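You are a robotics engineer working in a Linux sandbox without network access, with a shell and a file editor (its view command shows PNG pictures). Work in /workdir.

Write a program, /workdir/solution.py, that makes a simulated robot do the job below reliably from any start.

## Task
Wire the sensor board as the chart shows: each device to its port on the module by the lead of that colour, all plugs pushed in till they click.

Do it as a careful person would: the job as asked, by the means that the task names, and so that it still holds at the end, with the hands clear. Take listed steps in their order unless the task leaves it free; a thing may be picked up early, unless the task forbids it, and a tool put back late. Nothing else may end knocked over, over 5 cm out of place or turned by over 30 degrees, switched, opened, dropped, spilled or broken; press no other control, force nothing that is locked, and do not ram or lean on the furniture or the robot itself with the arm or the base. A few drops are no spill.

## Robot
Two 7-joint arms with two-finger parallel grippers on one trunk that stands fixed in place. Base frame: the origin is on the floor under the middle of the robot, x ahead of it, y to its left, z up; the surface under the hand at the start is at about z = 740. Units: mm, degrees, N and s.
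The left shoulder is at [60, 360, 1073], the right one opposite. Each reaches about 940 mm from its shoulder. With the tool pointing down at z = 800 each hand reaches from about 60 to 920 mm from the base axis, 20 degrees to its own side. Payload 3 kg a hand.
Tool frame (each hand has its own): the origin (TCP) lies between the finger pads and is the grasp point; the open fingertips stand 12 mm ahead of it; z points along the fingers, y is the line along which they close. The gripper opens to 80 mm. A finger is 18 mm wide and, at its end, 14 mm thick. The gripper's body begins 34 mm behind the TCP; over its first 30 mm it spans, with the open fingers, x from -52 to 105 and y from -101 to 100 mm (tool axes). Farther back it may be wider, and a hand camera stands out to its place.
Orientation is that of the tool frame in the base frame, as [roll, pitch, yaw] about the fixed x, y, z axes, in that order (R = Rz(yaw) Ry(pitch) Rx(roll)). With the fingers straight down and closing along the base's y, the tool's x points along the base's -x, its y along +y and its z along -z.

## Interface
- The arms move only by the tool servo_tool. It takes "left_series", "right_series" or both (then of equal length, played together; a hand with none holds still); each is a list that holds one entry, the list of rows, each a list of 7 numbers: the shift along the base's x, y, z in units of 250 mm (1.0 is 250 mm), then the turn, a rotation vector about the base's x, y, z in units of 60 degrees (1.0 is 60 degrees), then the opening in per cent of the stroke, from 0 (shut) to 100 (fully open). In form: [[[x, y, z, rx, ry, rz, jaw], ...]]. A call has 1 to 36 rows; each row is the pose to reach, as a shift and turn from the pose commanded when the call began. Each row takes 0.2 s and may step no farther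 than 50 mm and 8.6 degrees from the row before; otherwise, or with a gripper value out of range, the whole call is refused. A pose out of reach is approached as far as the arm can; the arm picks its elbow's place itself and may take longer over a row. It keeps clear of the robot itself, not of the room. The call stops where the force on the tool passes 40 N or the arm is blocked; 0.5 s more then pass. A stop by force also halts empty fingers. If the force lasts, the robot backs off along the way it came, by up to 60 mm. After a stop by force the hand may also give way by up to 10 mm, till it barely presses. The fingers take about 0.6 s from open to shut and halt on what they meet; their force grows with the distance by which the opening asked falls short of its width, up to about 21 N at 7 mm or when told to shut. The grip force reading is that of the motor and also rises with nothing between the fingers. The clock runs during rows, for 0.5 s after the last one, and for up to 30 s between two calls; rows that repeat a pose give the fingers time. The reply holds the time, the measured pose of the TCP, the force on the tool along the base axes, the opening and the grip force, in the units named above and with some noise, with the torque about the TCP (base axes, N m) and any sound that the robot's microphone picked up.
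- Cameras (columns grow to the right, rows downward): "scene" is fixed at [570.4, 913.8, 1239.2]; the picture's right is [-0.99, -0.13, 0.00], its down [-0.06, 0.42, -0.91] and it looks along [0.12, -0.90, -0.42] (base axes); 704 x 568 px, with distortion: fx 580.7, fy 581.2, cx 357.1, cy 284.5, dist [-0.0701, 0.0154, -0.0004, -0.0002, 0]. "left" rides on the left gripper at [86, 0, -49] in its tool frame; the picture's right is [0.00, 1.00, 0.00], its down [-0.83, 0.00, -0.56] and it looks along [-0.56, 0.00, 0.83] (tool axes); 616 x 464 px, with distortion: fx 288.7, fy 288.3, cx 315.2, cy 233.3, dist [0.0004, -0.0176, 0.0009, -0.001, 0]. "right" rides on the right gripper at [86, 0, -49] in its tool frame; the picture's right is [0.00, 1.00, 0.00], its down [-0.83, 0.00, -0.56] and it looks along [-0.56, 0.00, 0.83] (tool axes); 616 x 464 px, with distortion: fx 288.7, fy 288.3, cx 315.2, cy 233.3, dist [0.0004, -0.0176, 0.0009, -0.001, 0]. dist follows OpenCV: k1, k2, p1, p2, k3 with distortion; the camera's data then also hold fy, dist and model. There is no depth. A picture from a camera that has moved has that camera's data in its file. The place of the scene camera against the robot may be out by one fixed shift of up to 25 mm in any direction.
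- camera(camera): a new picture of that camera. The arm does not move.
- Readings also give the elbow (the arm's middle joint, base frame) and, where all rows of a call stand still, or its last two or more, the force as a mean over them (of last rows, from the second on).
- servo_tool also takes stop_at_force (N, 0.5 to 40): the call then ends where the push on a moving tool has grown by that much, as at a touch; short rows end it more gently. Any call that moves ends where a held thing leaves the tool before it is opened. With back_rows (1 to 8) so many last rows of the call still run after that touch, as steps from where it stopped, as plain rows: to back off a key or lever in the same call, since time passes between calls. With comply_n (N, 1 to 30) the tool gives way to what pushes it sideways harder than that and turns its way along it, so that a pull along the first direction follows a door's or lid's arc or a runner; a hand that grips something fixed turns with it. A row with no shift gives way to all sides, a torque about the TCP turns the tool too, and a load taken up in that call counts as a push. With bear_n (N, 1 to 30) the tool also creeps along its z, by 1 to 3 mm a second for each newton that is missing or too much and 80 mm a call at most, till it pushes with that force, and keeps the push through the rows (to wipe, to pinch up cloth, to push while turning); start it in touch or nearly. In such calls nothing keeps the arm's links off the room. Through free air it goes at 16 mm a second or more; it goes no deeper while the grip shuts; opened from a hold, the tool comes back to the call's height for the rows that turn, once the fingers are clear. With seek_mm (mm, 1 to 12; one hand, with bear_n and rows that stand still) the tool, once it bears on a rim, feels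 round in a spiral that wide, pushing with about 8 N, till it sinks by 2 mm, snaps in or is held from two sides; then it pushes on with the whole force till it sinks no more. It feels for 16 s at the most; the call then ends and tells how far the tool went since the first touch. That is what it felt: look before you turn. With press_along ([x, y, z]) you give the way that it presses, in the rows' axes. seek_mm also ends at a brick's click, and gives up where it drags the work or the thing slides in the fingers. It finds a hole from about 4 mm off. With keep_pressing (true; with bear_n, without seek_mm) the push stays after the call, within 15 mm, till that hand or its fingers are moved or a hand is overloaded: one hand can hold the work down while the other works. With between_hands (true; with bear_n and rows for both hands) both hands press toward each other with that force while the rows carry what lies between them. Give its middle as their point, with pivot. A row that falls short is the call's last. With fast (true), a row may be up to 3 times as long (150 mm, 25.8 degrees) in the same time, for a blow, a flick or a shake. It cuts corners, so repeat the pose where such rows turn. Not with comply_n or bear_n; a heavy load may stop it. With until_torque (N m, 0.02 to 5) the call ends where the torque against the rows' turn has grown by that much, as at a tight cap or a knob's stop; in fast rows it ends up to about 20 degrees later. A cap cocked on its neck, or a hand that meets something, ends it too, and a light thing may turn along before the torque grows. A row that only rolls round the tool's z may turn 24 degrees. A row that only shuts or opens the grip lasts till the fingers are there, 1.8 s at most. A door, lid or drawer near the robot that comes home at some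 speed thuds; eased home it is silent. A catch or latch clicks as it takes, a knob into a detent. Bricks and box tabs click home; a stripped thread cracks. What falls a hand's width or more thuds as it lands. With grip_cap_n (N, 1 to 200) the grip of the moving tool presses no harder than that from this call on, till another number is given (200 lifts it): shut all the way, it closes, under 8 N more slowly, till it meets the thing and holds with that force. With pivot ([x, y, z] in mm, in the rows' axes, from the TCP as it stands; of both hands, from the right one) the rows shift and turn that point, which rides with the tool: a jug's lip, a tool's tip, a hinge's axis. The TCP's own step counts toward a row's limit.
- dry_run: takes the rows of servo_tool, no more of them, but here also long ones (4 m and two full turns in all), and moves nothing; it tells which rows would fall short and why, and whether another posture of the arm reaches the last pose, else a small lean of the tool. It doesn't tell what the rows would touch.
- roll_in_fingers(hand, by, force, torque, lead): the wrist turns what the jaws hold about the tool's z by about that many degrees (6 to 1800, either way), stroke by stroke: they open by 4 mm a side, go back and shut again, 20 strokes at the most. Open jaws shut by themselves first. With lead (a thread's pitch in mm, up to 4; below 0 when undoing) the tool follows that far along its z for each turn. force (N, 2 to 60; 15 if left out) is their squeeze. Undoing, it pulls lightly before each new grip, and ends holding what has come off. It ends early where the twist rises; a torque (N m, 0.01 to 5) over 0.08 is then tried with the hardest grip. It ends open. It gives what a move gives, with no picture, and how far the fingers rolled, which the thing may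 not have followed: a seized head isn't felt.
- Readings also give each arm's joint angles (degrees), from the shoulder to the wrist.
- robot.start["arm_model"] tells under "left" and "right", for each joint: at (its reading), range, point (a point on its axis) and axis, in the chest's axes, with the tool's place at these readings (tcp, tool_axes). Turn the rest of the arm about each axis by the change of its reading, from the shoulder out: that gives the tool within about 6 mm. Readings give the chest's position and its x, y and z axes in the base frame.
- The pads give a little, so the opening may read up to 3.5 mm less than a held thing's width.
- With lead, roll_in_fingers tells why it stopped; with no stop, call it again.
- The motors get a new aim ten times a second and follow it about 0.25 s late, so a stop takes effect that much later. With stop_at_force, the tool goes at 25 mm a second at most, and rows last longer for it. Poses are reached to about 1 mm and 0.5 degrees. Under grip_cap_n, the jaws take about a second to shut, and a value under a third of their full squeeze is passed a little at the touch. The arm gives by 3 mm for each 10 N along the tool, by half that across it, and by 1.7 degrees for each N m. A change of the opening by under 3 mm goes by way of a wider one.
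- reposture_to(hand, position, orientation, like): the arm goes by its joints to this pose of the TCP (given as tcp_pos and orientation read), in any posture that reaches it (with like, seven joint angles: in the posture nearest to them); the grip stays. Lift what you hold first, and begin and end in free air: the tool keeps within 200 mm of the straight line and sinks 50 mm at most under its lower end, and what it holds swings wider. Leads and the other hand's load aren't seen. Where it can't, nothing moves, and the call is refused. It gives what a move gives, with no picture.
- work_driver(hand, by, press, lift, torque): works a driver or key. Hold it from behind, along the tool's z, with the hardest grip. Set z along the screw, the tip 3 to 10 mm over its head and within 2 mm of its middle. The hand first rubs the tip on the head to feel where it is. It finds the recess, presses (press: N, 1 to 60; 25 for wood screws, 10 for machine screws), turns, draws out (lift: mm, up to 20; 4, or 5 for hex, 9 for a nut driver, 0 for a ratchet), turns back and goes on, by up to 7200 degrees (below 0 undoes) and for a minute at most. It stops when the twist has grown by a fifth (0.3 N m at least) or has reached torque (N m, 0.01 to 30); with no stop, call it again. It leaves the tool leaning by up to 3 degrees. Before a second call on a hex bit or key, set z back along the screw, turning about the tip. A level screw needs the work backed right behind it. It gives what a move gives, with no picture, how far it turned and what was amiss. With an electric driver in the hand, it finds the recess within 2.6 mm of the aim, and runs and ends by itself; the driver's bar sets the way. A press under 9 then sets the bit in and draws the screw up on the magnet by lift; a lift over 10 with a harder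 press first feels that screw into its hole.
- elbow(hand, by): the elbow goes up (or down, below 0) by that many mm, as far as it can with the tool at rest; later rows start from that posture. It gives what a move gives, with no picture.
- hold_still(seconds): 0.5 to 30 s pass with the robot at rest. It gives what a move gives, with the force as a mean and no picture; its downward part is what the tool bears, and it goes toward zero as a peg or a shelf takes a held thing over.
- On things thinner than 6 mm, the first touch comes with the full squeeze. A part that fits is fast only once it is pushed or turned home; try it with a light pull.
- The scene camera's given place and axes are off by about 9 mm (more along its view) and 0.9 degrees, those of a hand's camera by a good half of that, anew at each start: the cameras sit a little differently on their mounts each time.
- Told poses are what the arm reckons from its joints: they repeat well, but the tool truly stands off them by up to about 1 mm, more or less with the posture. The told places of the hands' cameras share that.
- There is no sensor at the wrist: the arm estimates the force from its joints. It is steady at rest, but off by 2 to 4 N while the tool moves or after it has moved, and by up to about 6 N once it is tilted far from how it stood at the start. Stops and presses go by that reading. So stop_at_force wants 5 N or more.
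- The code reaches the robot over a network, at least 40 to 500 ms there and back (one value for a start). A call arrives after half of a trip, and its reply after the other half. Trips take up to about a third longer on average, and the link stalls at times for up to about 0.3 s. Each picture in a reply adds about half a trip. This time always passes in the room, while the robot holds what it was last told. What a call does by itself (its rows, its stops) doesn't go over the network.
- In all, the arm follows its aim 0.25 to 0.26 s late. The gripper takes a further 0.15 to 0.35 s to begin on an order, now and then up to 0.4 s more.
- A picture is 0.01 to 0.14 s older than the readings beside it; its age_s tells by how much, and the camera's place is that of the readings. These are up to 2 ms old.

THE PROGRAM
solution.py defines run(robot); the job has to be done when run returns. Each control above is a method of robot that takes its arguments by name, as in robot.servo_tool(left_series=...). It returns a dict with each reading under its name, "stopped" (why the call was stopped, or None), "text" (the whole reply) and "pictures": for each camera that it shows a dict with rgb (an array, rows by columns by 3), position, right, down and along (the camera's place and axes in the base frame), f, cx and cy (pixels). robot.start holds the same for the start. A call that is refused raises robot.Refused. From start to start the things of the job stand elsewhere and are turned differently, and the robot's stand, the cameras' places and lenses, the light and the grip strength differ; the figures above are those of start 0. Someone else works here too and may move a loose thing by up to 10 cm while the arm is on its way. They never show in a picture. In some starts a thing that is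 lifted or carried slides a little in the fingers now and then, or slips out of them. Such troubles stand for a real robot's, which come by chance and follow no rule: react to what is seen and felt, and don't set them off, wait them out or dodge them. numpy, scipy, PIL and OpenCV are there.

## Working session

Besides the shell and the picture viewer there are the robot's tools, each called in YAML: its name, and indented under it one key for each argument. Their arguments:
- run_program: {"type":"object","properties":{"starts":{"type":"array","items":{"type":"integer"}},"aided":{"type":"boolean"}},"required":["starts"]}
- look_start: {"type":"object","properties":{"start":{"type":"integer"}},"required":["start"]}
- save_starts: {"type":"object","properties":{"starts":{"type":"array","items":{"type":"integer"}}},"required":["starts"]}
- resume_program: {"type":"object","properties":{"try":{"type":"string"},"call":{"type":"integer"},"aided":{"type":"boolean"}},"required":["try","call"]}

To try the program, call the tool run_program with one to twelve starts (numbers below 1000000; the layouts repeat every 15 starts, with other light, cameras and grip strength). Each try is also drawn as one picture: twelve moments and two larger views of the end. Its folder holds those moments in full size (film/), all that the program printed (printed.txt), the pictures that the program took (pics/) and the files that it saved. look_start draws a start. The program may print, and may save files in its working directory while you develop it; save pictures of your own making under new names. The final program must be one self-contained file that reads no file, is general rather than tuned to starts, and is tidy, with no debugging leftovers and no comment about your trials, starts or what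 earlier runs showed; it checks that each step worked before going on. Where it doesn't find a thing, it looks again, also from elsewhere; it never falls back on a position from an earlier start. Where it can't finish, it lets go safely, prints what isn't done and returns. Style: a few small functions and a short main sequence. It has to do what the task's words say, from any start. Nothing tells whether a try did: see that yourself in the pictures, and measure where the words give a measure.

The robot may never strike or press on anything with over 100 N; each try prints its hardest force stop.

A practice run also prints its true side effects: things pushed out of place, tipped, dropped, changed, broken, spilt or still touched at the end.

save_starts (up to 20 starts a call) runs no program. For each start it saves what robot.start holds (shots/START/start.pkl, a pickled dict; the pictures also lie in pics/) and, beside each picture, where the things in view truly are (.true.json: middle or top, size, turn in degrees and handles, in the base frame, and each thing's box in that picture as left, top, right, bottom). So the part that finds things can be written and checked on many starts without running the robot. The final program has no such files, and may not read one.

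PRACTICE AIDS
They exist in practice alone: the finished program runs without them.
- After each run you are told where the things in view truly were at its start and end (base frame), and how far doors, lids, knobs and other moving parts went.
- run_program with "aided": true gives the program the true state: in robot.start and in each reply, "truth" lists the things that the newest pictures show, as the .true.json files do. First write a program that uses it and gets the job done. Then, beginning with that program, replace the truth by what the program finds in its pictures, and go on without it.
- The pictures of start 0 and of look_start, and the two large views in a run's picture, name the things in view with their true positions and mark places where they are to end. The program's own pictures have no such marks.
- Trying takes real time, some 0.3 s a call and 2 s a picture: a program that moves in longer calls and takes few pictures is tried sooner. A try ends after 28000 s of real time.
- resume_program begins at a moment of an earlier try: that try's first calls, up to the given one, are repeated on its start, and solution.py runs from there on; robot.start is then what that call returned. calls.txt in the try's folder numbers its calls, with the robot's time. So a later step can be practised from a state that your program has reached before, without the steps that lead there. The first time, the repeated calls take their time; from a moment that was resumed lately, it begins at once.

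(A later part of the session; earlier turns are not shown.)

View /workdir/v/a.png

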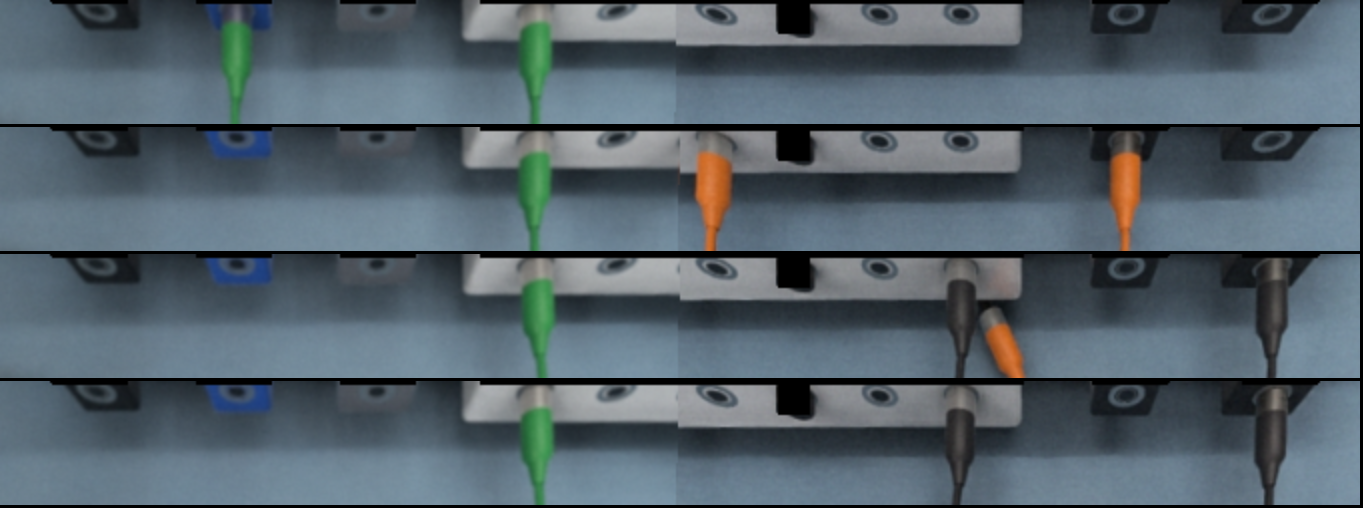

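```bash
cd /workdir; ls; ls dev; wc -l dev/p*.py dev/vis.py dev/dbg.py; cat mk.sh; cat dev/p1_see.py
```

```text
__pycache__
dev
dev_old
lg.sh
mk.sh
mont.py
pics
runs
shots
solution.py
st.py
start0
v
base.py
cal.pkl
dbg.py
e1.py
e2.py
e3.py
e4.py
e5.py
e6.py
e7.py
geo.py
kin.py
mounts.pkl
off.py
p1_see.py
p2_map.py
p3_hand.py
p4_plan.py
p5_act.py
t1.py
t10.py
t11.py
t12.py
t13.py
t14.py
t15.py
t16.py
t2.py
t3.py
t4.py
t5.py
t6.py
t7.py
t8.py
t9.py
v1.py
vis.py
x1.py
x2.py
x3.py
  184 dev/p1_see.py
  136 dev/p2_map.py
  170 dev/p3_hand.py
  244 dev/p4_plan.py
  154 dev/p5_act.py
   30 dev/vis.py
   41 dev/dbg.py
  959 total
cd /workdir; cat dev/p1_see.py dev/p2_map.py dev/p3_hand.py dev/p4_plan.py dev/p5_act.py dev/vis.py dev/dbg.py $@ > solution.py; python3 -m py_compile solution.py
"""Wire the sensor board as its chart shows.

Lengths are in mm and angles in degrees.  Once the board is found, all places are in its
frame: x = 0 on the socket faces (the robot stands at -x), y along the row, z = 0 on the bench.
"""
from collections import Counter, namedtuple
from itertools import product

import cv2
import numpy as np
from scipy import ndimage, sparse
from scipy.optimize import least_squares
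from scipy.sparse.csgraph import dijkstra
from scipy.spatial import cKDTree
from scipy.spatial.transform import Rotation

COLOURS = ("yellow", "orange", "green", "purple", "black")
BENCH_TINT = np.array([0.87, 1.03, 1.15])   # the blue of the bench, as a ratio to white
SOCKET_HEIGHT = 49.2
PLUG_RADIUS = 7.5
UP = np.array([0.0, 0.0, 1.0])

Plug = namedtuple("Plug", "middle heading")


class Stuck(Exception):
    """The job cannot go on."""


def toward(heading):
    angle = np.radians(heading)
    return np.stack([np.cos(angle), np.sin(angle), 0 * angle], -1)


def wrap(angle):
    return (angle + 180) % 360 - 180


def grid(xs, ys, zs):
    return np.stack(np.meshgrid(xs, ys, zs, indexing="ij"), -1).squeeze().astype(float)


# ---------------------------------------------------------------- cameras, sockets and chart

class View:
    """A picture and the camera that took it."""

    def __init__(self, picture, origin, frame, mount):
        u, _, vt = np.linalg.svd(np.array([picture[k] for k in ("right", "down", "along")], float).T)
        self.told = (np.array(picture["position"]) - origin) @ frame, frame.T @ u @ vt
        self.focal = np.array([picture["f"], picture["fy"]])
        self.centre = np.array([picture["cx"], picture["cy"]])
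        self.distortion = picture["dist"]
        self.rgb = np.asarray(picture["rgb"], np.float32)
        self.remount(mount)

    def remount(self, mount):
        """Correct the told camera pose by a shift and a turn in the camera's own axes."""
        position, axes = self.told
        self.position = position + axes @ mount[:3]
        self.axes = axes @ Rotation.from_rotvec(mount[3:], degrees=True).as_matrix()
        return self

    def project(self, points):
        local = (points - self.position) @ self.axes
        x, y = np.moveaxis(np.clip(local[..., :2] / np.maximum(local[..., 2:], 1.0), -1.5, 1.5), -1, 0)
        k1, k2, p1, p2, k3 = self.distortion
        rr = x * x + y * y
        radial = 1 + rr * (k1 + rr * (k2 + rr * k3))
        return np.stack([x * radial + 2 * p1 * x * y + p2 * (rr + 2 * x * x),
                         y * radial + 2 * p2 * x * y + p1 * (rr + 2 * y * y)], -1) * self.focal + self.centre

    def sample(self, points):
        """The colours seen at a 2-D array of points; NaN outside the picture."""
        pixels = self.project(points).astype(np.float32)
        return cv2.remap(self.rgb, pixels, None, cv2.INTER_LINEAR, borderValue=(np.nan,) * 3)

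    def carry_to(self, points, axis, value):
        """Move points along their lines of sight until one coordinate has the given value."""
        rays = points - self.position
        return self.position + rays * (value - self.position[axis]) / rays[..., axis, None]


def ring_centre(view, guess):
    """The point where the brightness gradients around a socket meet."""
    steps = np.arange(-13, 13.1, 0.25)
    offsets = grid([0], steps, steps)
    weight = np.clip(12 - np.linalg.norm(offsets, axis=-1), 0, 1)
    centre = guess.copy()
    for _ in range(5):
        grey = cv2.GaussianBlur(view.sample(centre + offsets).mean(-1), (0, 0), 2.5)
        if np.isnan(grey).any():
            return None
        along_y, along_z = np.gradient(grey)
        across = np.stack([along_z * weight, -along_y * weight], -1).reshape(-1, 2)
        centre[1:] += np.linalg.lstsq(across, (across * offsets[..., 1:].reshape(-1, 2)).sum(1), rcond=None)[0]
    return centre


def find_rings(view, face, height):
    """Points on the upright plane x = face where the view shows a dark hole in an even ring."""
    points = grid([face], np.arange(-500, 600), height + np.arange(-50, 50))
    grey = cv2.GaussianBlur(view.sample(points).mean(-1), (0, 0), 1.2)
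    ring = np.array([np.roll(grey, np.round(7 * toward(a)[:2]).astype(int), (0, 1)) for a in np.arange(0, 360, 22.5)])
    score = np.nan_to_num((ring.mean(0) - grey) / (ring.std(0) + 0.05 * ring.mean(0) + 1))
    peaks = points[(score > 5) & (score == ndimage.maximum_filter(score, 15))]
    return [centre for centre in (ring_centre(view, peak) for peak in peaks) if centre is not None]


def fit_row(shots, hands):
    """Fit the hands' camera mounts and a level row of sockets to the (hand, view) shots.

    Updates the mounts and returns the sockets that were seen more than once, left to right.
    """
    split = 6 * len(hands)
    fit = start = np.r_[np.concatenate([hand.mount for hand in hands]), 0, 0, SOCKET_HEIGHT]
    leeway = np.r_[np.tile([20, 20, 40, 2, 2, 2], len(hands)), 200, 200, 200]
    sightings = []

    def mount(fit, hand):
        return fit[:split].reshape(-1, 6)[hands.index(hand)]

    def row(fit):
        (face, skew, height), ys = fit[split:split + 3], fit[split + 3:]
        return np.c_[face + skew * ys / 100, ys, np.full(len(ys), height)]

    def misfit(fit):
        prior = (fit[:split + 3] - start) / leeway
        return np.concatenate([prior] + [(view.remount(mount(fit, hand)).project(row(fit)[which]) - pixels).ravel()
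                                         for hand, view, which, pixels in sightings])

    for hand, view in shots:
        face, _, height = fit[split:split + 3]
        rings = find_rings(view.remount(mount(fit, hand)), face, height)
        which, pixels = [], []
        for ring in rings:
            x, y, _ = view.carry_to(ring, 2, height)
            if abs(x - face) < 40:
                if not (abs(fit[split + 3:] - y) < 19).any():
                    fit = np.r_[fit, y]
                which.append(abs(fit[split + 3:] - y).argmin())
                pixels.append(view.project(ring))
        if which:
            sightings.append((hand, view, which, np.array(pixels)))
            fit = least_squares(misfit, fit, loss="soft_l1", f_scale=0.5).x
    for hand in hands:
        hand.mount = mount(fit, hand)
    seen = Counter(k for _, _, which, _ in sightings for k in which)
    sockets = row(fit)[[k for k in seen if seen[k] > 1]]
    return sockets[np.argsort(-sockets[:, 1])]


def tints(ratio):
    """Warmth (red over blue), greenness and brightness of colours given as a ratio to a backdrop."""
    red, green, blue = np.moveaxis(np.log(ratio + 0.02), -1, 0)
    return red - blue, green - (red + blue) / 2, ratio.mean(-1)


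def colour_masks(ratio):
    """Where each lead colour, and bare metal, shows in colours given as a ratio to the bench."""
    warm, green, bright = tints(ratio)
    neutral = (warm > 0.14) & (warm < 0.55) & (abs(green + 0.03) < 0.14)
    return {"yellow": (warm > 0.7) & (green > 0.16 * warm), "orange": (warm > 0.7) & (green <= 0.16 * warm),
            "green": (green > 0.25) & (green > 0.8 * warm), "purple": (green < -0.25) & (warm < 0.5),
            "black": neutral & (bright < 0.75), "metal": neutral & (bright >= 0.75)}


def read_chart(view, sockets):
    """The lead colour for each socket, from picture rows that cross one line below every socket."""
    rgb = cv2.GaussianBlur(view.rgb, (1, 3), 0)
    ratio = rgb / np.maximum(cv2.morphologyEx(rgb, cv2.MORPH_CLOSE, np.ones((1, 15))), 1)
    masks = colour_masks(ratio / BENCH_TINT)
    order = slice(None, None, -1 if view.axes[1, 0] > 0 else 1)
    votes = Counter()
    for row, shade in enumerate(ratio.min(-1)):
        runs, count = ndimage.label(shade < 0.6)
        if count != len(sockets):
            continue
        columns = np.ravel(ndimage.minimum_position(shade, runs, range(1, count + 1)))[order]
        colours = tuple(next((c for c in COLOURS if masks[c][row, column]), None) for column in columns)
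        paired = None not in colours and set(Counter(colours).values()) == {2}
        if paired and abs(np.corrcoef(columns, sockets[:, 1])[0, 1]) > 0.997:
            votes[colours] += 1
    return next((colours for colours, count in votes.most_common(1) if count >= 3), None)
```

```bash
cd /workdir; cat dev/p2_map.py dev/p3_hand.py
```

```text
# ---------------------------------------------------------------- the board and the leads on the bench

def box_distance(boxes, points):
    """Distance of each point from the nearest box."""
    return np.min([np.linalg.norm(points - np.clip(points, low, high), axis=-1) for low, high in boxes], 0)


def box_hides(boxes, eye, points):
    """Which points the boxes screen from the eye."""
    rays = points - eye + 1e-9
    hidden = np.zeros(points.shape[:-1], bool)
    for low, high in boxes:
        a, b = (low - eye) / rays, (high - eye) / rays
        hidden |= np.maximum(np.minimum(a, b).max(-1), 0) < np.minimum(np.maximum(a, b).min(-1), 1)
    return hidden


class Board:
    """The sockets, which of them are filled, the room that the board takes up and the bench's edges."""

    def __init__(self, sockets, colours):
        self.sockets, self.colours, self.filled, self.tried = sockets, colours, set(), []
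        ys = sockets[:, 1]
        ports = [y for y in ys if np.sort(abs(ys - y))[1] < 50]
        self.solids = [((43, ys[-1] - 65, 0), (100, ys[0] + 35, 173)),              # plate
                       ((0, ports[-1] - 32, 22), (45, ports[0] + 30, 95))]          # module
        self.solids += [((0, y - 19, 31), (45, y + 19, 141)) for y in ys if y not in ports]
        self.solids += [((-15, (a + b) / 2 - 8, 41), (0, (a + b) / 2 + 8, 57))      # capped ports
                        for a, b in zip(ports, ports[1:]) if a - b > 63]
        self.low, self.high = np.array([-300, ys[-1] - 180]), np.array([45, ys[0] + 230])

    def boxes(self):
        return self.solids + [((-46, y - 8, 41), (0, y + 8, 58)) for y in self.sockets[list(self.filled), 1]]

    def pair(self, colour):
        """The left and the right socket of a colour."""
        return [k for k, wanted in enumerate(self.colours) if wanted == colour]

    def find_edges(self, views):
        """Narrow the working area to the bench's front and left edge."""
        plan = Plan(views, self.solids, self.low, self.high, 0.0)
        self.low[0] = plan.points[np.argmax(plan.bare.mean(1) > 0.5), 0, 0]
        self.high[1] = plan.points[0, np.flatnonzero(plan.bare.mean(0) > 0.5)[-1], 1]


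def bench_ratio(view, points):
    """Colours at the points as a ratio to the bench's."""
    pixels = view.rgb[::4, ::4].reshape(-1, 3)
    warm, green, _ = tints(pixels / 255)
    bluish = pixels[(warm > -0.5) & (warm < -0.08) & (abs(green) < 0.15)]
    return view.sample(points) / (np.median(bluish, 0) if len(bluish) > 500 else 130 * BENCH_TINT)


class Plan:
    """A top view, one cell to the mm and sorted into colours, of what lies at a height over the bench."""

    def __init__(self, views, screens, low, high, height=PLUG_RADIUS):
        self.points = grid(np.arange(low[0], high[0]), np.arange(low[1], high[1]), [0])
        self.points[..., 2] = height(self.points[..., 0]) if callable(height) else height
        ratio = np.full(self.points.shape, np.nan)
        nearest = np.full(self.points.shape[:2], np.inf)
        for view in views:
            colours = bench_ratio(view, self.points)
            fingers = view.project(self.points)[..., 1] > view.centre[1] + 104
            hidden = np.isnan(colours[..., 0]) | fingers | box_hides(screens, view.position, self.points)
            distance = np.linalg.norm(self.points - view.position, axis=-1)
            better = (distance < nearest) & ~hidden
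            ratio[better], nearest[better] = colours[better], distance[better]
        self.seen, self.ratio = np.isfinite(nearest), ratio  # DEBUG
        warm, green, bright = tints(ratio)
        masks = colour_masks(ratio)
        coloured = ndimage.binary_dilation(np.any([masks[c] for c in COLOURS if c != "black"], 0), iterations=2)
        smooth = ndimage.gaussian_filter(np.nan_to_num(bright), 0.8)
        masks["black"] |= (smooth < 0.72 * ndimage.grey_closing(smooth, 9)) & (warm > 0) & ~coloured
        self.masks = {name: ndimage.binary_opening(mask, np.ones((2, 2))) for name, mask in masks.items()}
        self.bare = (abs(warm) < 0.14) & (abs(green) < 0.14) & ~self.masks["black"]

    def cells(self, points):
        cells = np.round(points[..., :2] - self.points[0, 0, :2]).astype(int)
        return tuple(np.clip(cells[..., k], 0, self.bare.shape[k] - 1) for k in (0, 1))

    def plug_score(self, colour, middles, headings):
        """How well a plug (coloured body, metal collar, black nose) fits at each middle and heading."""
        own, metal, black = (self.masks[name] for name in (colour, "metal", "black"))
        parts = ((own, 1.0, np.arange(-15, 5, 2), (-5.5, -2, 2, 5.5)), (own, 0.3, (-26, -23, -20), (-2, 2)),
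                 (own, -0.5, np.arange(-25, 5, 4), (-10, 10)), (metal, 0.6, (7.5, 10, 12.5, 15), (-3, -1, 1, 3)),
                 (self.bare, -0.4, (8, 11, 14), (-4, 0, 4)), (black, 0.5, (18.5, 21, 24, 27), (-2, 0, 2)),
                 (black, -0.3, (21, 24, 27), (-7, 7)), (black, -0.2, (31, 33), (-2, 0, 2)))
        along, across = toward(headings), toward(headings + 90)
        score = 0
        for layer, weight, us, vs in parts:
            u, v = (a.reshape(-1, 1, 1, 1) for a in np.meshgrid(us, vs))
            score = score + weight * layer[self.cells(middles[:, None] + u * along + v * across)].mean(0)
        return score

    def plugs(self, colour):
        """The plugs of one colour that lie in view, best fit first."""
        thick = ndimage.distance_transform_edt(self.masks[colour])
        found = []
        while thick.max() >= 4 and len(found) < 10:
            middle, heading = self.points.reshape(-1, 3)[thick.argmax()], 0
            thick[np.linalg.norm(self.points - middle, axis=-1) < 16] = 0
            for reach, step, turns, spread in ((14, 2, np.arange(0, 360, 10), 0), (3, 0.5, np.arange(-8, 9), 0.03)):
                steps = np.arange(-reach, reach + 0.1, step)
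                middles, headings = middle + grid(steps, steps, [0]).reshape(-1, 3), heading + turns
                score = self.plug_score(colour, middles, headings)
                best = np.argwhere(score >= score.max() - spread)[:None if spread else 1]
                middle, heading = middles[best[:, 0]].mean(0), headings[best[:, 1]].mean()
            found.append((score.max(), Plug(middle, wrap(heading))))
        plugs = []
        for score, plug in sorted(found, key=lambda pair: -pair[0]):
            if score > 1.55 and all(np.linalg.norm(plug.middle - other.middle) > 14 for other in plugs):
                plugs.append(plug)
        self.scores = sorted(round(s, 2) for s, _ in found)[::-1]  # DEBUG
        return plugs

    def trace(self, colour, start, finish=None):
        """Points 2 mm apart along a lead, from one point on it to another or to as far as it shows."""
        depth = ndimage.distance_transform_edt(self.masks[colour])[::2, ::2]
        cost = np.where(depth > 0, 0.3 / np.maximum(depth, 1) ** 2, np.where(self.bare[::2, ::2], 8.0, 2.0)).ravel()
        points, index = self.points[::2, ::2].reshape(-1, 3), np.arange(depth.size).reshape(depth.shape)
        pairs = ((index[1:], index[:-1]), (index[:, 1:], index[:, :-1]),
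                 (index[1:, 1:], index[:-1, :-1]), (index[1:, :-1], index[:-1, 1:]))
        a, b = (np.concatenate([pair[k].ravel() for pair in pairs]) for k in (0, 1))
        weights = (cost[a] + cost[b]) * np.linalg.norm(points[a] - points[b], axis=1) / 4
        away = np.linalg.norm(points - start, axis=1)
        total, before = dijkstra(sparse.csr_matrix((weights, (a, b)), (depth.size,) * 2), False, away.argmin(), True)
        cells = [np.argmax(away - 1.5 * total) if finish is None else np.linalg.norm(points - finish, axis=1).argmin()]
        while before[cells[-1]] >= 0:
            cells.append(before[cells[-1]])
        line = ndimage.gaussian_filter1d(points[cells[::-1]], 3, axis=0, mode="nearest")
        line = np.vstack([start, line, points[cells[0]]])
        run = np.r_[0, np.cumsum(np.linalg.norm(np.diff(line[:, :2], axis=0), axis=1))]
        return np.stack([np.interp(np.arange(0, run[-1] + 2.1, 2), run, line[:, k]) for k in range(3)], -1)


# ---------------------------------------------------------------- the hands

TILT = 32.0       # lean of the fingers toward a held plug's nose; the camera then looks straight down
SAFE = 135.0      # height at which a hand clears the devices and the leads
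REACH = 775.0     # from shoulder to wrist
POSTURE = {"left": [-98, 22, 105, 148, -80, 21, -106],     # elbows a little out: the wrists then stay
           "right": [-55, 22, 83, 138, -78, 33, -95]}      # clear of their limits and the arms of the room
HAND = np.vstack([block.reshape(-1, 3) for block in (      # points on a hand, in its tool frame
    grid([-26, 0, 26], np.linspace(-100, 100, 21), [-34]), grid([-32, 32], np.linspace(-100, 100, 11), [-55, -95]),
    grid([-52], [-20, 0, 20], [-46]), grid([-9, 9], [-14, 0, 14], np.arange(12, -20, -3)),
    grid([0], [-14, 0, 14], [0])[:, None] + [(74, 0, -57), (98, 0, -41), (115, 0, -66)])])


def tool_axes(heading, tilt):
    """Fingers pointing down and leaning by `tilt` toward `heading`, with the camera on that side."""
    angles = np.stack(np.broadcast_arrays(-tilt, heading), -1)
    return Rotation.from_euler("yz", angles, degrees=True).as_matrix() @ np.diag([1.0, -1.0, -1.0])


def touch_height(tilt):
    """Height of the tool's origin when the fingertips touch the bench."""
    return 12 * np.cos(np.radians(tilt)) + 9 * np.sin(np.radians(abs(tilt)))


class Hand:
    """One arm with its gripper and camera, commanded in the board's frame."""

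    def __init__(self, robot, name):
        self.robot, self.name, self.side = robot, name, 1 if name == "left" else -1
        self.origin, self.frame = np.array([760.0, 0.0, 740.0]), np.eye(3)
        self.mount, self.opening, self.reply = np.zeros(6), 80.0, robot.start

    @property
    def position(self):
        return (np.array(self.reply[self.name + "_tcp_pos"]) - self.origin) @ self.frame

    @property
    def axes(self):
        return self.frame.T @ Rotation.from_euler("xyz", self.reply[self.name + "_orientation"], degrees=True).as_matrix()

    @property
    def heading(self):
        return self.unwrap(np.degrees(np.arctan2(self.axes[0, 1], -self.axes[1, 1])))

    @property
    def tilt(self):
        return np.degrees(np.arcsin(self.axes[2, 0]))

    @property
    def gap(self):
        return self.reply[self.name + "_finger_gap"]

    def unwrap(self, heading):
        """The same heading within the half turn to either side of this hand's outward direction."""
        return wrap(heading - 90 * self.side) + 90 * self.side

    def reaches(self, positions, headings, tilt):
        shoulder = (np.array([60, 360 * self.side, 1073]) - self.origin) @ self.frame
        wrists = positions - 211 * tool_axes(headings, tilt)[..., 2]
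        return (np.linalg.norm(wrists - shoulder, axis=-1) < REACH) & (abs(wrap(headings - 85 * self.side)) < 112)

    def rows(self, position, heading, tilt, count):
        start, goal = np.array([self.heading, self.tilt]), np.array([heading, tilt])
        rows = []
        for share in np.arange(1, count + 1) / count:
            turn = Rotation.from_matrix(tool_axes(*(start + share * (goal - start))) @ self.axes.T).as_rotvec(degrees=True)
            rows.append([*self.frame @ (position - self.position) * share / 250, *self.frame @ turn / 60, self.opening / 0.8])
        return np.array(rows).tolist()

    def steps(self, position, heading, tilt, pace):
        turn = np.hypot(heading - self.heading, tilt - self.tilt)
        return int(min(36, 1 + max(np.linalg.norm(position - self.position) / pace, turn / 7)))

    def servo(self, rows, **options):
        self.reply = self.robot.servo_tool(**{self.name + "_series": [rows]}, **options)
        return not self.reply["stopped"]

    def move(self, position, heading=None, tilt=TILT, pace=40, **options):
        """Go straight to a pose, `pace` mm to the row; True if the hand got there."""
        pose = np.array(position, float), self.heading if heading is None else heading, tilt
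        self.servo(self.rows(*pose, self.steps(*pose, pace)), **options)
        return np.linalg.norm(self.position - position) < 4

    def stay(self, count=1, **options):
        return self.servo([[0.0] * 6 + [self.opening / 0.8]] * count, **options)

    def grip(self, opening):
        self.opening = opening
        self.stay()

    def look(self):
        picture = self.robot.camera(camera=self.name)["pictures"][self.name]
        return View(picture, self.origin, self.frame, self.mount)

    def rise(self):
        if self.position[2] < SAFE - 15:
            self.move([*self.position[:2], SAFE], tilt=self.tilt)

    def station(self, out):
        """A place high over the bench's front, `out` from the board's middle on this hand's side."""
        return np.array([-215, 80 + self.side * out, 235])

    def tidy_posture(self):
        """Bring the arm back to its usual posture, with the hand where it is."""
        if abs(np.array(self.reply[self.name + "_joint angles"]) - POSTURE[self.name]).max() > 12:
            self.reply = self.robot.reposture_to(hand=self.name, position=self.reply[self.name + "_tcp_pos"],
                                                 orientation=self.reply[self.name + "_orientation"], like=POSTURE[self.name])
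            log('  repost', self.name, np.round(self.reply[self.name + "_joint angles"]), self.reply['t']); _C[0] += 1  # DEBUG

    def park(self):
        self.rise()
        if np.linalg.norm(self.position - self.station(330)) > 10:
            self.move(self.station(330), 0)


def move_both(hands, poses, pace=25, **options):
    """Move the hands together, each to its (position, heading); True if nothing stopped them."""
    moves = [(hand, np.array(position, float), heading) for hand, (position, heading) in zip(hands, poses)]
    count = max(hand.steps(position, heading, TILT, pace) for hand, position, heading in moves)
    reply = hands[0].robot.servo_tool(**{hand.name + "_series": [hand.rows(position, heading, TILT, count)]
                                         for hand, position, heading in moves}, **options)
    for hand in hands:
        hand.reply = reply
    return not reply["stopped"]


def settle_frame(hands, sockets):
    """Put the hands' frame on the row of sockets and return the sockets in that frame."""
    skew, face = np.polyfit(sockets[:, 1], sockets[:, 0], 1)
    shift = np.array([face, 0, sockets[0, 2] - SOCKET_HEIGHT])
    turn = Rotation.from_euler("z", -np.arctan(skew)).as_matrix()
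    for hand in hands:
        hand.origin, hand.frame = hand.origin + hand.frame @ shift, hand.frame @ turn
    return (sockets - shift) @ turn


def survey(hands):
    """Find the sockets, calibrate both hand cameras on them and read the chart."""
    shots = []
    for hand in hands[::-1]:
        side, mine = hand.side, []
        y = 70 + 160 * side
        for x, shift, z, turn, tilt in ((-160, 0, 190, 0, -10), (-60, 0, 190, 0, 10), (-80, 0, 110, 0, -25),
                                        (-90, -90, 120, 40, -15), (-90, 90, 120, -40, -15)):
            hand.move([x, y + side * shift, z], side * (180 + turn), tilt)
            mine.append((hand, hand.look()))
        hand.move([-160, y, 180], side * 90, 20)
        hand.move([-180, y, 130], 0, 38)
        mine.insert(3, (hand, hand.look()))
        fit_row(mine, [hand])
        shots += mine
        if side < 0:
            hand.move([-180, -300, 220], 0)
    sockets = settle_frame(hands, fit_row(shots, hands))
    left = hands[0]
    left.move([0, 130, 350], 180, -42)
    colours = read_chart(left.look(), sockets)
    return Board(sockets, colours)


def overview(hands):
    """A picture from each hand, together covering the bench in front of the board."""
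    for hand in hands:
        hand.rise()
    move_both(hands, [(hand.station(180), 0) for hand in hands], pace=40)
    for hand in hands:
        hand.tidy_posture()
    return [hand.look() for hand in hands]
```

```bash
cd /workdir; cat dev/p4_plan.py
```

```text
# ---------------------------------------------------------------- choosing the next step

SPAN = 465.0      # between the middles of a straight lead's plugs
SEATED = -17.0    # x of the middle of a plug that has clicked in
JAWS = 22.0       # opening with which the fingers come down on a plug or a cable

End = namedtuple("End", "colour hand socket plug path")     # plug is None if unseen; path starts at this end
Rake = namedtuple("Rake", "hand colour point behind tilt goal_x")
Drag = namedtuple("Drag", "hand colour point heading on_plug shift turn")


def loop_height(x):
    """About how high a lead stands over the bench once it is plugged in."""
    return np.interp(x, [-220, -60], [15, SOCKET_HEIGHT])


def outward(path):
    """Heading of a path, at each of its points, toward its start."""
    ahead = ndimage.gaussian_filter1d(path, 4, axis=0, order=1, mode="nearest")
    return np.degrees(np.arctan2(-ahead[:, 1], -ahead[:, 0]))


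def spread(points, headings, along, across):
    """A patch of points laid out along and across the heading at each point."""
    u, v = (a.reshape(-1, 1) for a in np.meshgrid(along, across))
    return points[:, None] + u * toward(headings)[:, None] + v * toward(headings + 90)[:, None]


class Scene:
    """The leads as they lie at one moment, and what the hands can do with them."""

    def __init__(self, hands, board, views):
        self.hands, self.board = hands, board
        self.plan = Plan(views, board.boxes(), board.low + [2, 0], board.high - [0, 2], 4.0)
        raised = Plan(views, board.solids, board.low + [2, 0], board.high - [0, 2], loop_height)
        self.loops, self.leads, self.outlines = [], {}, {}
        for colour in COLOURS:
            tails = [board.sockets[k] + [-46, 0, 0] for k in board.pair(colour) if k in board.filled]
            if len(tails) == 2:
                self.loops.append(raised.trace(colour, *tails))
            else:
                self.leads[colour] = self.loose_ends(colour, tails)
                self.outlines[colour] = self.outline(self.leads[colour])

    def loose_ends(self, colour, tails):
        """The ends of a lead that are still to be plugged in, each with the hand and socket on its side."""
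        plugs = self.plan.plugs(colour)[:2 - len(tails)]
        known = tails + [plug.middle for plug in plugs]
        if not known:
            blobs, count = ndimage.label(self.plan.masks[colour])
            if not count:
                return []
            cells = self.plan.points[blobs == np.bincount(blobs.ravel())[1:].argmax() + 1]
            known = [self.plan.trace(colour, cells[len(cells) // 2])[-1]]
        path = self.plan.trace(colour, *known)
        plugs += [None, None]
        if tails:
            return [End(colour, hand, k, plugs[0], path[::-1])
                    for hand, k in zip(self.hands, self.board.pair(colour)) if k not in self.board.filled]
        ends = sorted(zip(plugs, (path, path[::-1])), key=lambda end: -end[1][0, 1])
        return [End(colour, hand, k, *end) for hand, k, end in zip(self.hands, self.board.pair(colour), ends)]

    @staticmethod
    def outline(ends):
        """Points that cover a loose lead, for a cable's radius around each."""
        bodies = [spread(end.plug.middle[None], np.array([end.plug.heading]), np.arange(-24, 27, 3), (-5, 0, 5))[0]
                  for end in ends if end.plug]
        return np.vstack([np.empty((0, 3))] + [end.path for end in ends[:1]] + bodies)

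    def covered(self, colour):
        """How many other loose leads lie over a lead: where two cross, the lower one's colour is broken."""
        def broken(one, by):
            outline = self.outlines[one]
            return (~self.plan.masks[one][self.plan.cells(outline)] & self.plan.masks[by][self.plan.cells(outline)]
                    & (self.distance(outline, [self.outlines[by]]) < 4)).sum()
        return sum(broken(colour, other) > broken(other, colour) for other in self.outlines if other != colour)

    @staticmethod
    def distance(points, lines):
        """Distance over the bench from each point to the nearest of the lines."""
        return cKDTree(np.vstack([np.full((1, 3), 1e4), *lines])[:, :2]).query(points[..., :2])[0]

    def room(self, colour, patches):
        """Free space between each patch and the nearest other lead."""
        loose = [outline for other, outline in self.outlines.items() if other != colour]
        return np.minimum(self.distance(patches, loose) - 2.5, self.distance(patches, self.loops) - 5).min(-1)

    def inside(self, points):
        """For each wired loop, which points it encloses."""
        enclosed = np.zeros((len(self.loops), len(points)), bool)
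        for row, loop in zip(enclosed, self.loops):
            ring = np.vstack([loop[0] + [100, 0, 0], loop, loop[-1] + [100, 0, 0]])[:, :2].astype(np.float32)
            row[:] = [cv2.pointPolygonTest(ring, (x, y), False) > 0 for x, y, _ in points]
        return enclosed

    def slack(self, points):
        """For each wired loop, whether a finger could push it out to each point without straining it."""
        return np.array([np.linalg.norm(points[..., None, :2] - loop[[0, -1], :2], axis=-1).sum(-1) < SPAN - 85
                         for loop in self.loops], bool).reshape(len(self.loops), *points.shape[:-1])

    def clear(self, hand, points, headings, tilt, margin=2.5):
        """Whether the hand can stand with its fingertips on the bench at these points."""
        positions = points * [1, 1, 0] + touch_height(tilt) * UP
        fine = hand.reaches(positions, headings, tilt) & (points[:, :2] > self.board.low + [14, 20]).all(1)
        fine &= points[:, 1] < self.board.high[1] - 20
        near = fine & (points[:, 0] > -175)
        if near.any():
            body = positions[near, None] + HAND @ tool_axes(headings[near], tilt).transpose(0, 2, 1)
            fine[near] = box_distance(self.board.boxes(), body).min(-1) > margin
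        return fine

    def jaw_room(self, colour, points, headings):
        return self.room(colour, spread(points, headings, np.arange(-10, 11, 5), np.linspace(-1, 1, 13) * (JAWS / 2 + 14)))

    def pick_margin(self, end, middles, headings):
        """Room to spare, negative if there is none, for taking a plug that lay so and drawing its lead out."""
        points = middles - 7 * toward(headings)
        fine = self.clear(end.hand, points - 2 * toward(headings), headings, TILT) & ~self.inside(points).any(0)
        return np.where(fine, self.jaw_room(end.colour, points, headings), -1)

    def ready(self, end):
        return bool(end.plug) and self.pick_margin(end, end.plug.middle[None], np.array([end.plug.heading]))[0] > 0

    def places(self, end):
        """Good places for the plug of an end, and what it costs to bring it to each."""
        low, high = self.board.low, self.board.high
        spots = grid(low[0] + np.arange(30, 130, 10), np.arange(low[1] + 30, high[1] - 35, 10), [PLUG_RADIUS]).reshape(-1, 3)
        headings = np.full(len(spots), 90.0 * end.hand.side)
        margin = np.minimum(self.pick_margin(end, spots, headings), self.pick_margin(end, spots + [12, 0, 0], headings) + 12)
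        cost = np.linalg.norm(spots - end.path[0], axis=1) + 80 + 6 * np.maximum(14 - margin, 0)
        return spots[margin > 0], cost[margin > 0]

    def goals(self, end):
        """The places an end could go to, each with a cost that includes what the other end then needs."""
        spots, cost = self.places(end)
        other = next((other for other in self.leads[end.colour] if other is not end), None)

        def apart(points):
            offsets = spots[:, None] - points
            return np.linalg.norm(offsets, axis=-1) * np.sign(offsets[..., 1] * end.hand.side)

        if other is None:
            return spots, cost + 4 * abs(apart(end.path[-1:])[:, 0] - (SPAN - 90))
        trail, headings = other.path[8:110:4], outward(other.path)[8:110:4]
        margin = ndimage.minimum_filter1d(self.pick_margin(other, trail, headings), 3)
        towed = (6 * abs(apart(trail) - SPAN - 4) + 4 * np.maximum(12 - margin, 0))[:, margin > 1].min(1, initial=6e3)
        if self.ready(end):
            return spots, cost + towed
        places, further = self.places(other)
        if self.ready(other):
            places, further = np.vstack([places, other.plug.middle]), np.r_[further, 0]
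        further = further + 6 * np.maximum(apart(places) - SPAN, 0) + 2 * np.maximum(SPAN - 15 - apart(places), 0)
        return spots, cost + np.minimum(towed, further.min(1, initial=600))

    def worn(self, points):
        """A cost for working again at a spot that has been tried before."""
        return sum(60 * (np.linalg.norm(points - spot, axis=-1) < 15) for spot in self.board.tried)

    def drag(self, end, spots, spot_cost):
        """The cheapest way, with its cost, to take an end by its plug or cable and lay it at one of the spots."""
        hidden = 0 if end.plug else max(SPAN - 2 * len(end.path) - 29 * (end.path[-1, 2] > 20), 0)
        steps = np.arange(22 if end.plug else 6, min(len(end.path) - 10, 110), 3)
        points, headings, runs = end.path[steps], outward(end.path)[steps], hidden + 2.0 * steps
        if end.plug:
            points = np.vstack([end.plug.middle - 5 * toward(end.plug.heading), points])
            headings, runs = np.r_[end.plug.heading, headings], np.r_[5, runs]
        free = np.flatnonzero((self.jaw_room(end.colour, points, headings) > 0) & (spot_cost < 2000).any())
        order = np.argsort(spot_cost)[:80]
        best = np.inf, None
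        for k, hand, flip in product(free, self.hands, (0, 180)):
            heading = hand.unwrap(headings[k] + flip)
            stiff = end.plug and runs[k] < 130
            turn = wrap(90 * end.hand.side - (end.plug.heading if stiff else headings[k]))
            offset = Rotation.from_euler("z", turn, degrees=True).apply(points[k] - end.plug.middle) if stiff \
                else -runs[k] * toward(90 * end.hand.side)
            ends_at = spots[order] + offset
            cost = spot_cost[order] + runs[k] + self.worn(points[k]) + 30 * (hand is not end.hand) + flip / 9
            if cost.min() > best[0] or abs(heading + turn - 85 * hand.side) > 112 \
                    or not self.clear(hand, points[[k]], np.array([heading]), 0)[0]:
                continue
            fine = self.clear(hand, ends_at, np.full(len(order), heading + turn), 0)
            fine &= self.slack(ends_at)[self.inside(points[[k]])[:, 0]].all(0)
            cost += np.maximum((points[k, 1] - ends_at[:, 1]) * end.hand.side - 20, 0)
            cost = np.where(fine & (np.linalg.norm(ends_at - points[k], axis=1) > 8), cost, np.inf)
            if cost.min() < best[0]:
                shift = (ends_at[cost.argmin()] - points[k]) * [1, 1, 0]
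                best = cost.min(), Drag(hand, end.colour, points[k], heading, runs[k] == 5, shift, turn)
        return best

    def rake(self, end, goal_x):
        """The cheapest way, with its cost, to draw an end toward the robot with a fingertip set behind it."""
        own, needed, best = self.outlines[end.colour], end.path[0, 0] - goal_x, (np.inf, None)
        others = [outline for colour, outline in self.outlines.items() if colour != end.colour]
        for k in range(0, min(len(end.path), 170), 2):
            point = end.path[k]
            beside = own[(abs(own[:, 1] - point[1]) < 15) & (abs(own[:, 0] - point[0]) < 30)]
            stroke = min(point[0] - goal_x, (needed + 15) * 300 / (300 + 2 * min(k, 50)))
            track = point + np.arange(0, stroke, 4)[:, None] * [-1, 0, 0]
            strained = [(np.cumsum(self.distance(track, [loop]) < 20) > 0) & ~slack
                        for loop, slack in zip(self.loops, self.slack(track))]
            track = track[np.cumsum(np.any(strained + [np.zeros(len(track))], 0)) == 0]
            if len(track) < 5:
                continue
            swept = sum((self.distance(track, [outline]) < 14).any() for outline in others)
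            for hand, tilt, behind in product(self.hands, (TILT, 45), (11, 8, 6)):
                tip = np.array([beside[:, 0].max() + behind + 9 * (k < 20), point[1], 0])
                cost = abs(2 * k - 55) + 2 * max(needed - 4 * len(track), 0) + 80 * swept + self.worn(point) \
                    + 30 * (hand is not end.hand) + 2 * (tilt - TILT) + 8 * (11 - behind)
                if cost < best[0]:
                    cost += 25 * max(4 - self.room(end.colour, spread(tip[None], np.zeros(1), (0, 3), np.arange(-14, 15, 4)))[0], 0)
                if cost < best[0] and self.clear(hand, tip[None] - [2, 0, 0], np.zeros(1), tilt, 0.7)[0]:
                    best = cost, Rake(hand, end.colour, point, tip[0] - point[0], tilt, track[-1, 0] + tip[0] - point[0] - behind + 6)
        return best

    def comb(self, leads):
        """A rake for the foremost end that lies too near the board to be reached once plugs stand out of it."""
        deep = [end for ends in leads for end in ends if np.median(end.path[:70, 0]) > -60]
        for k, end in enumerate(deep):
            behind = sum(other.hand is end.hand for other in deep[k + 1:])
            cost, rake = self.rake(end, -80 - 15 * behind)
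            if cost < 600:
                return rake

    def improve(self, ends):
        """The best step, with its cost, toward having both plugs of a lead ready to be taken."""
        goals = [self.goals(end) for end in ends]
        least = min(cost.min(initial=1e4) for _, cost in goals)
        options = [self.drag(end, spots, cost - least) for end, (spots, cost) in zip(ends, goals)]
        rakes = [self.rake(end, self.board.low[0] + 55) for end in ends if not self.ready(end)]
        return min(options + [(cost + 90, rake) for cost, rake in rakes], key=lambda option: option[0])

    def next_step(self):
        """A Rake, a Drag, the list of ends to plug in, or None if nothing can be done."""
        leads = sorted(filter(None, self.leads.values()), key=lambda ends: (len(ends), ends[0].path[:, 0].mean()))
        under = [self.covered(ends[0].colour) for ends in leads]
        top = [ends for ends, count in zip(leads, under) if count == min(under)]
        step = self.comb(leads) or next((ends for ends in top if all(map(self.ready, ends))), None)
        if step or not leads:
            return step
        options = [(cost + 60 * rank + 400 * (count - min(under)), step)
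                   for rank, (count, (cost, step)) in enumerate(zip(under, map(self.improve, leads)))]
        return min(options, key=lambda option: option[0])[1]
```

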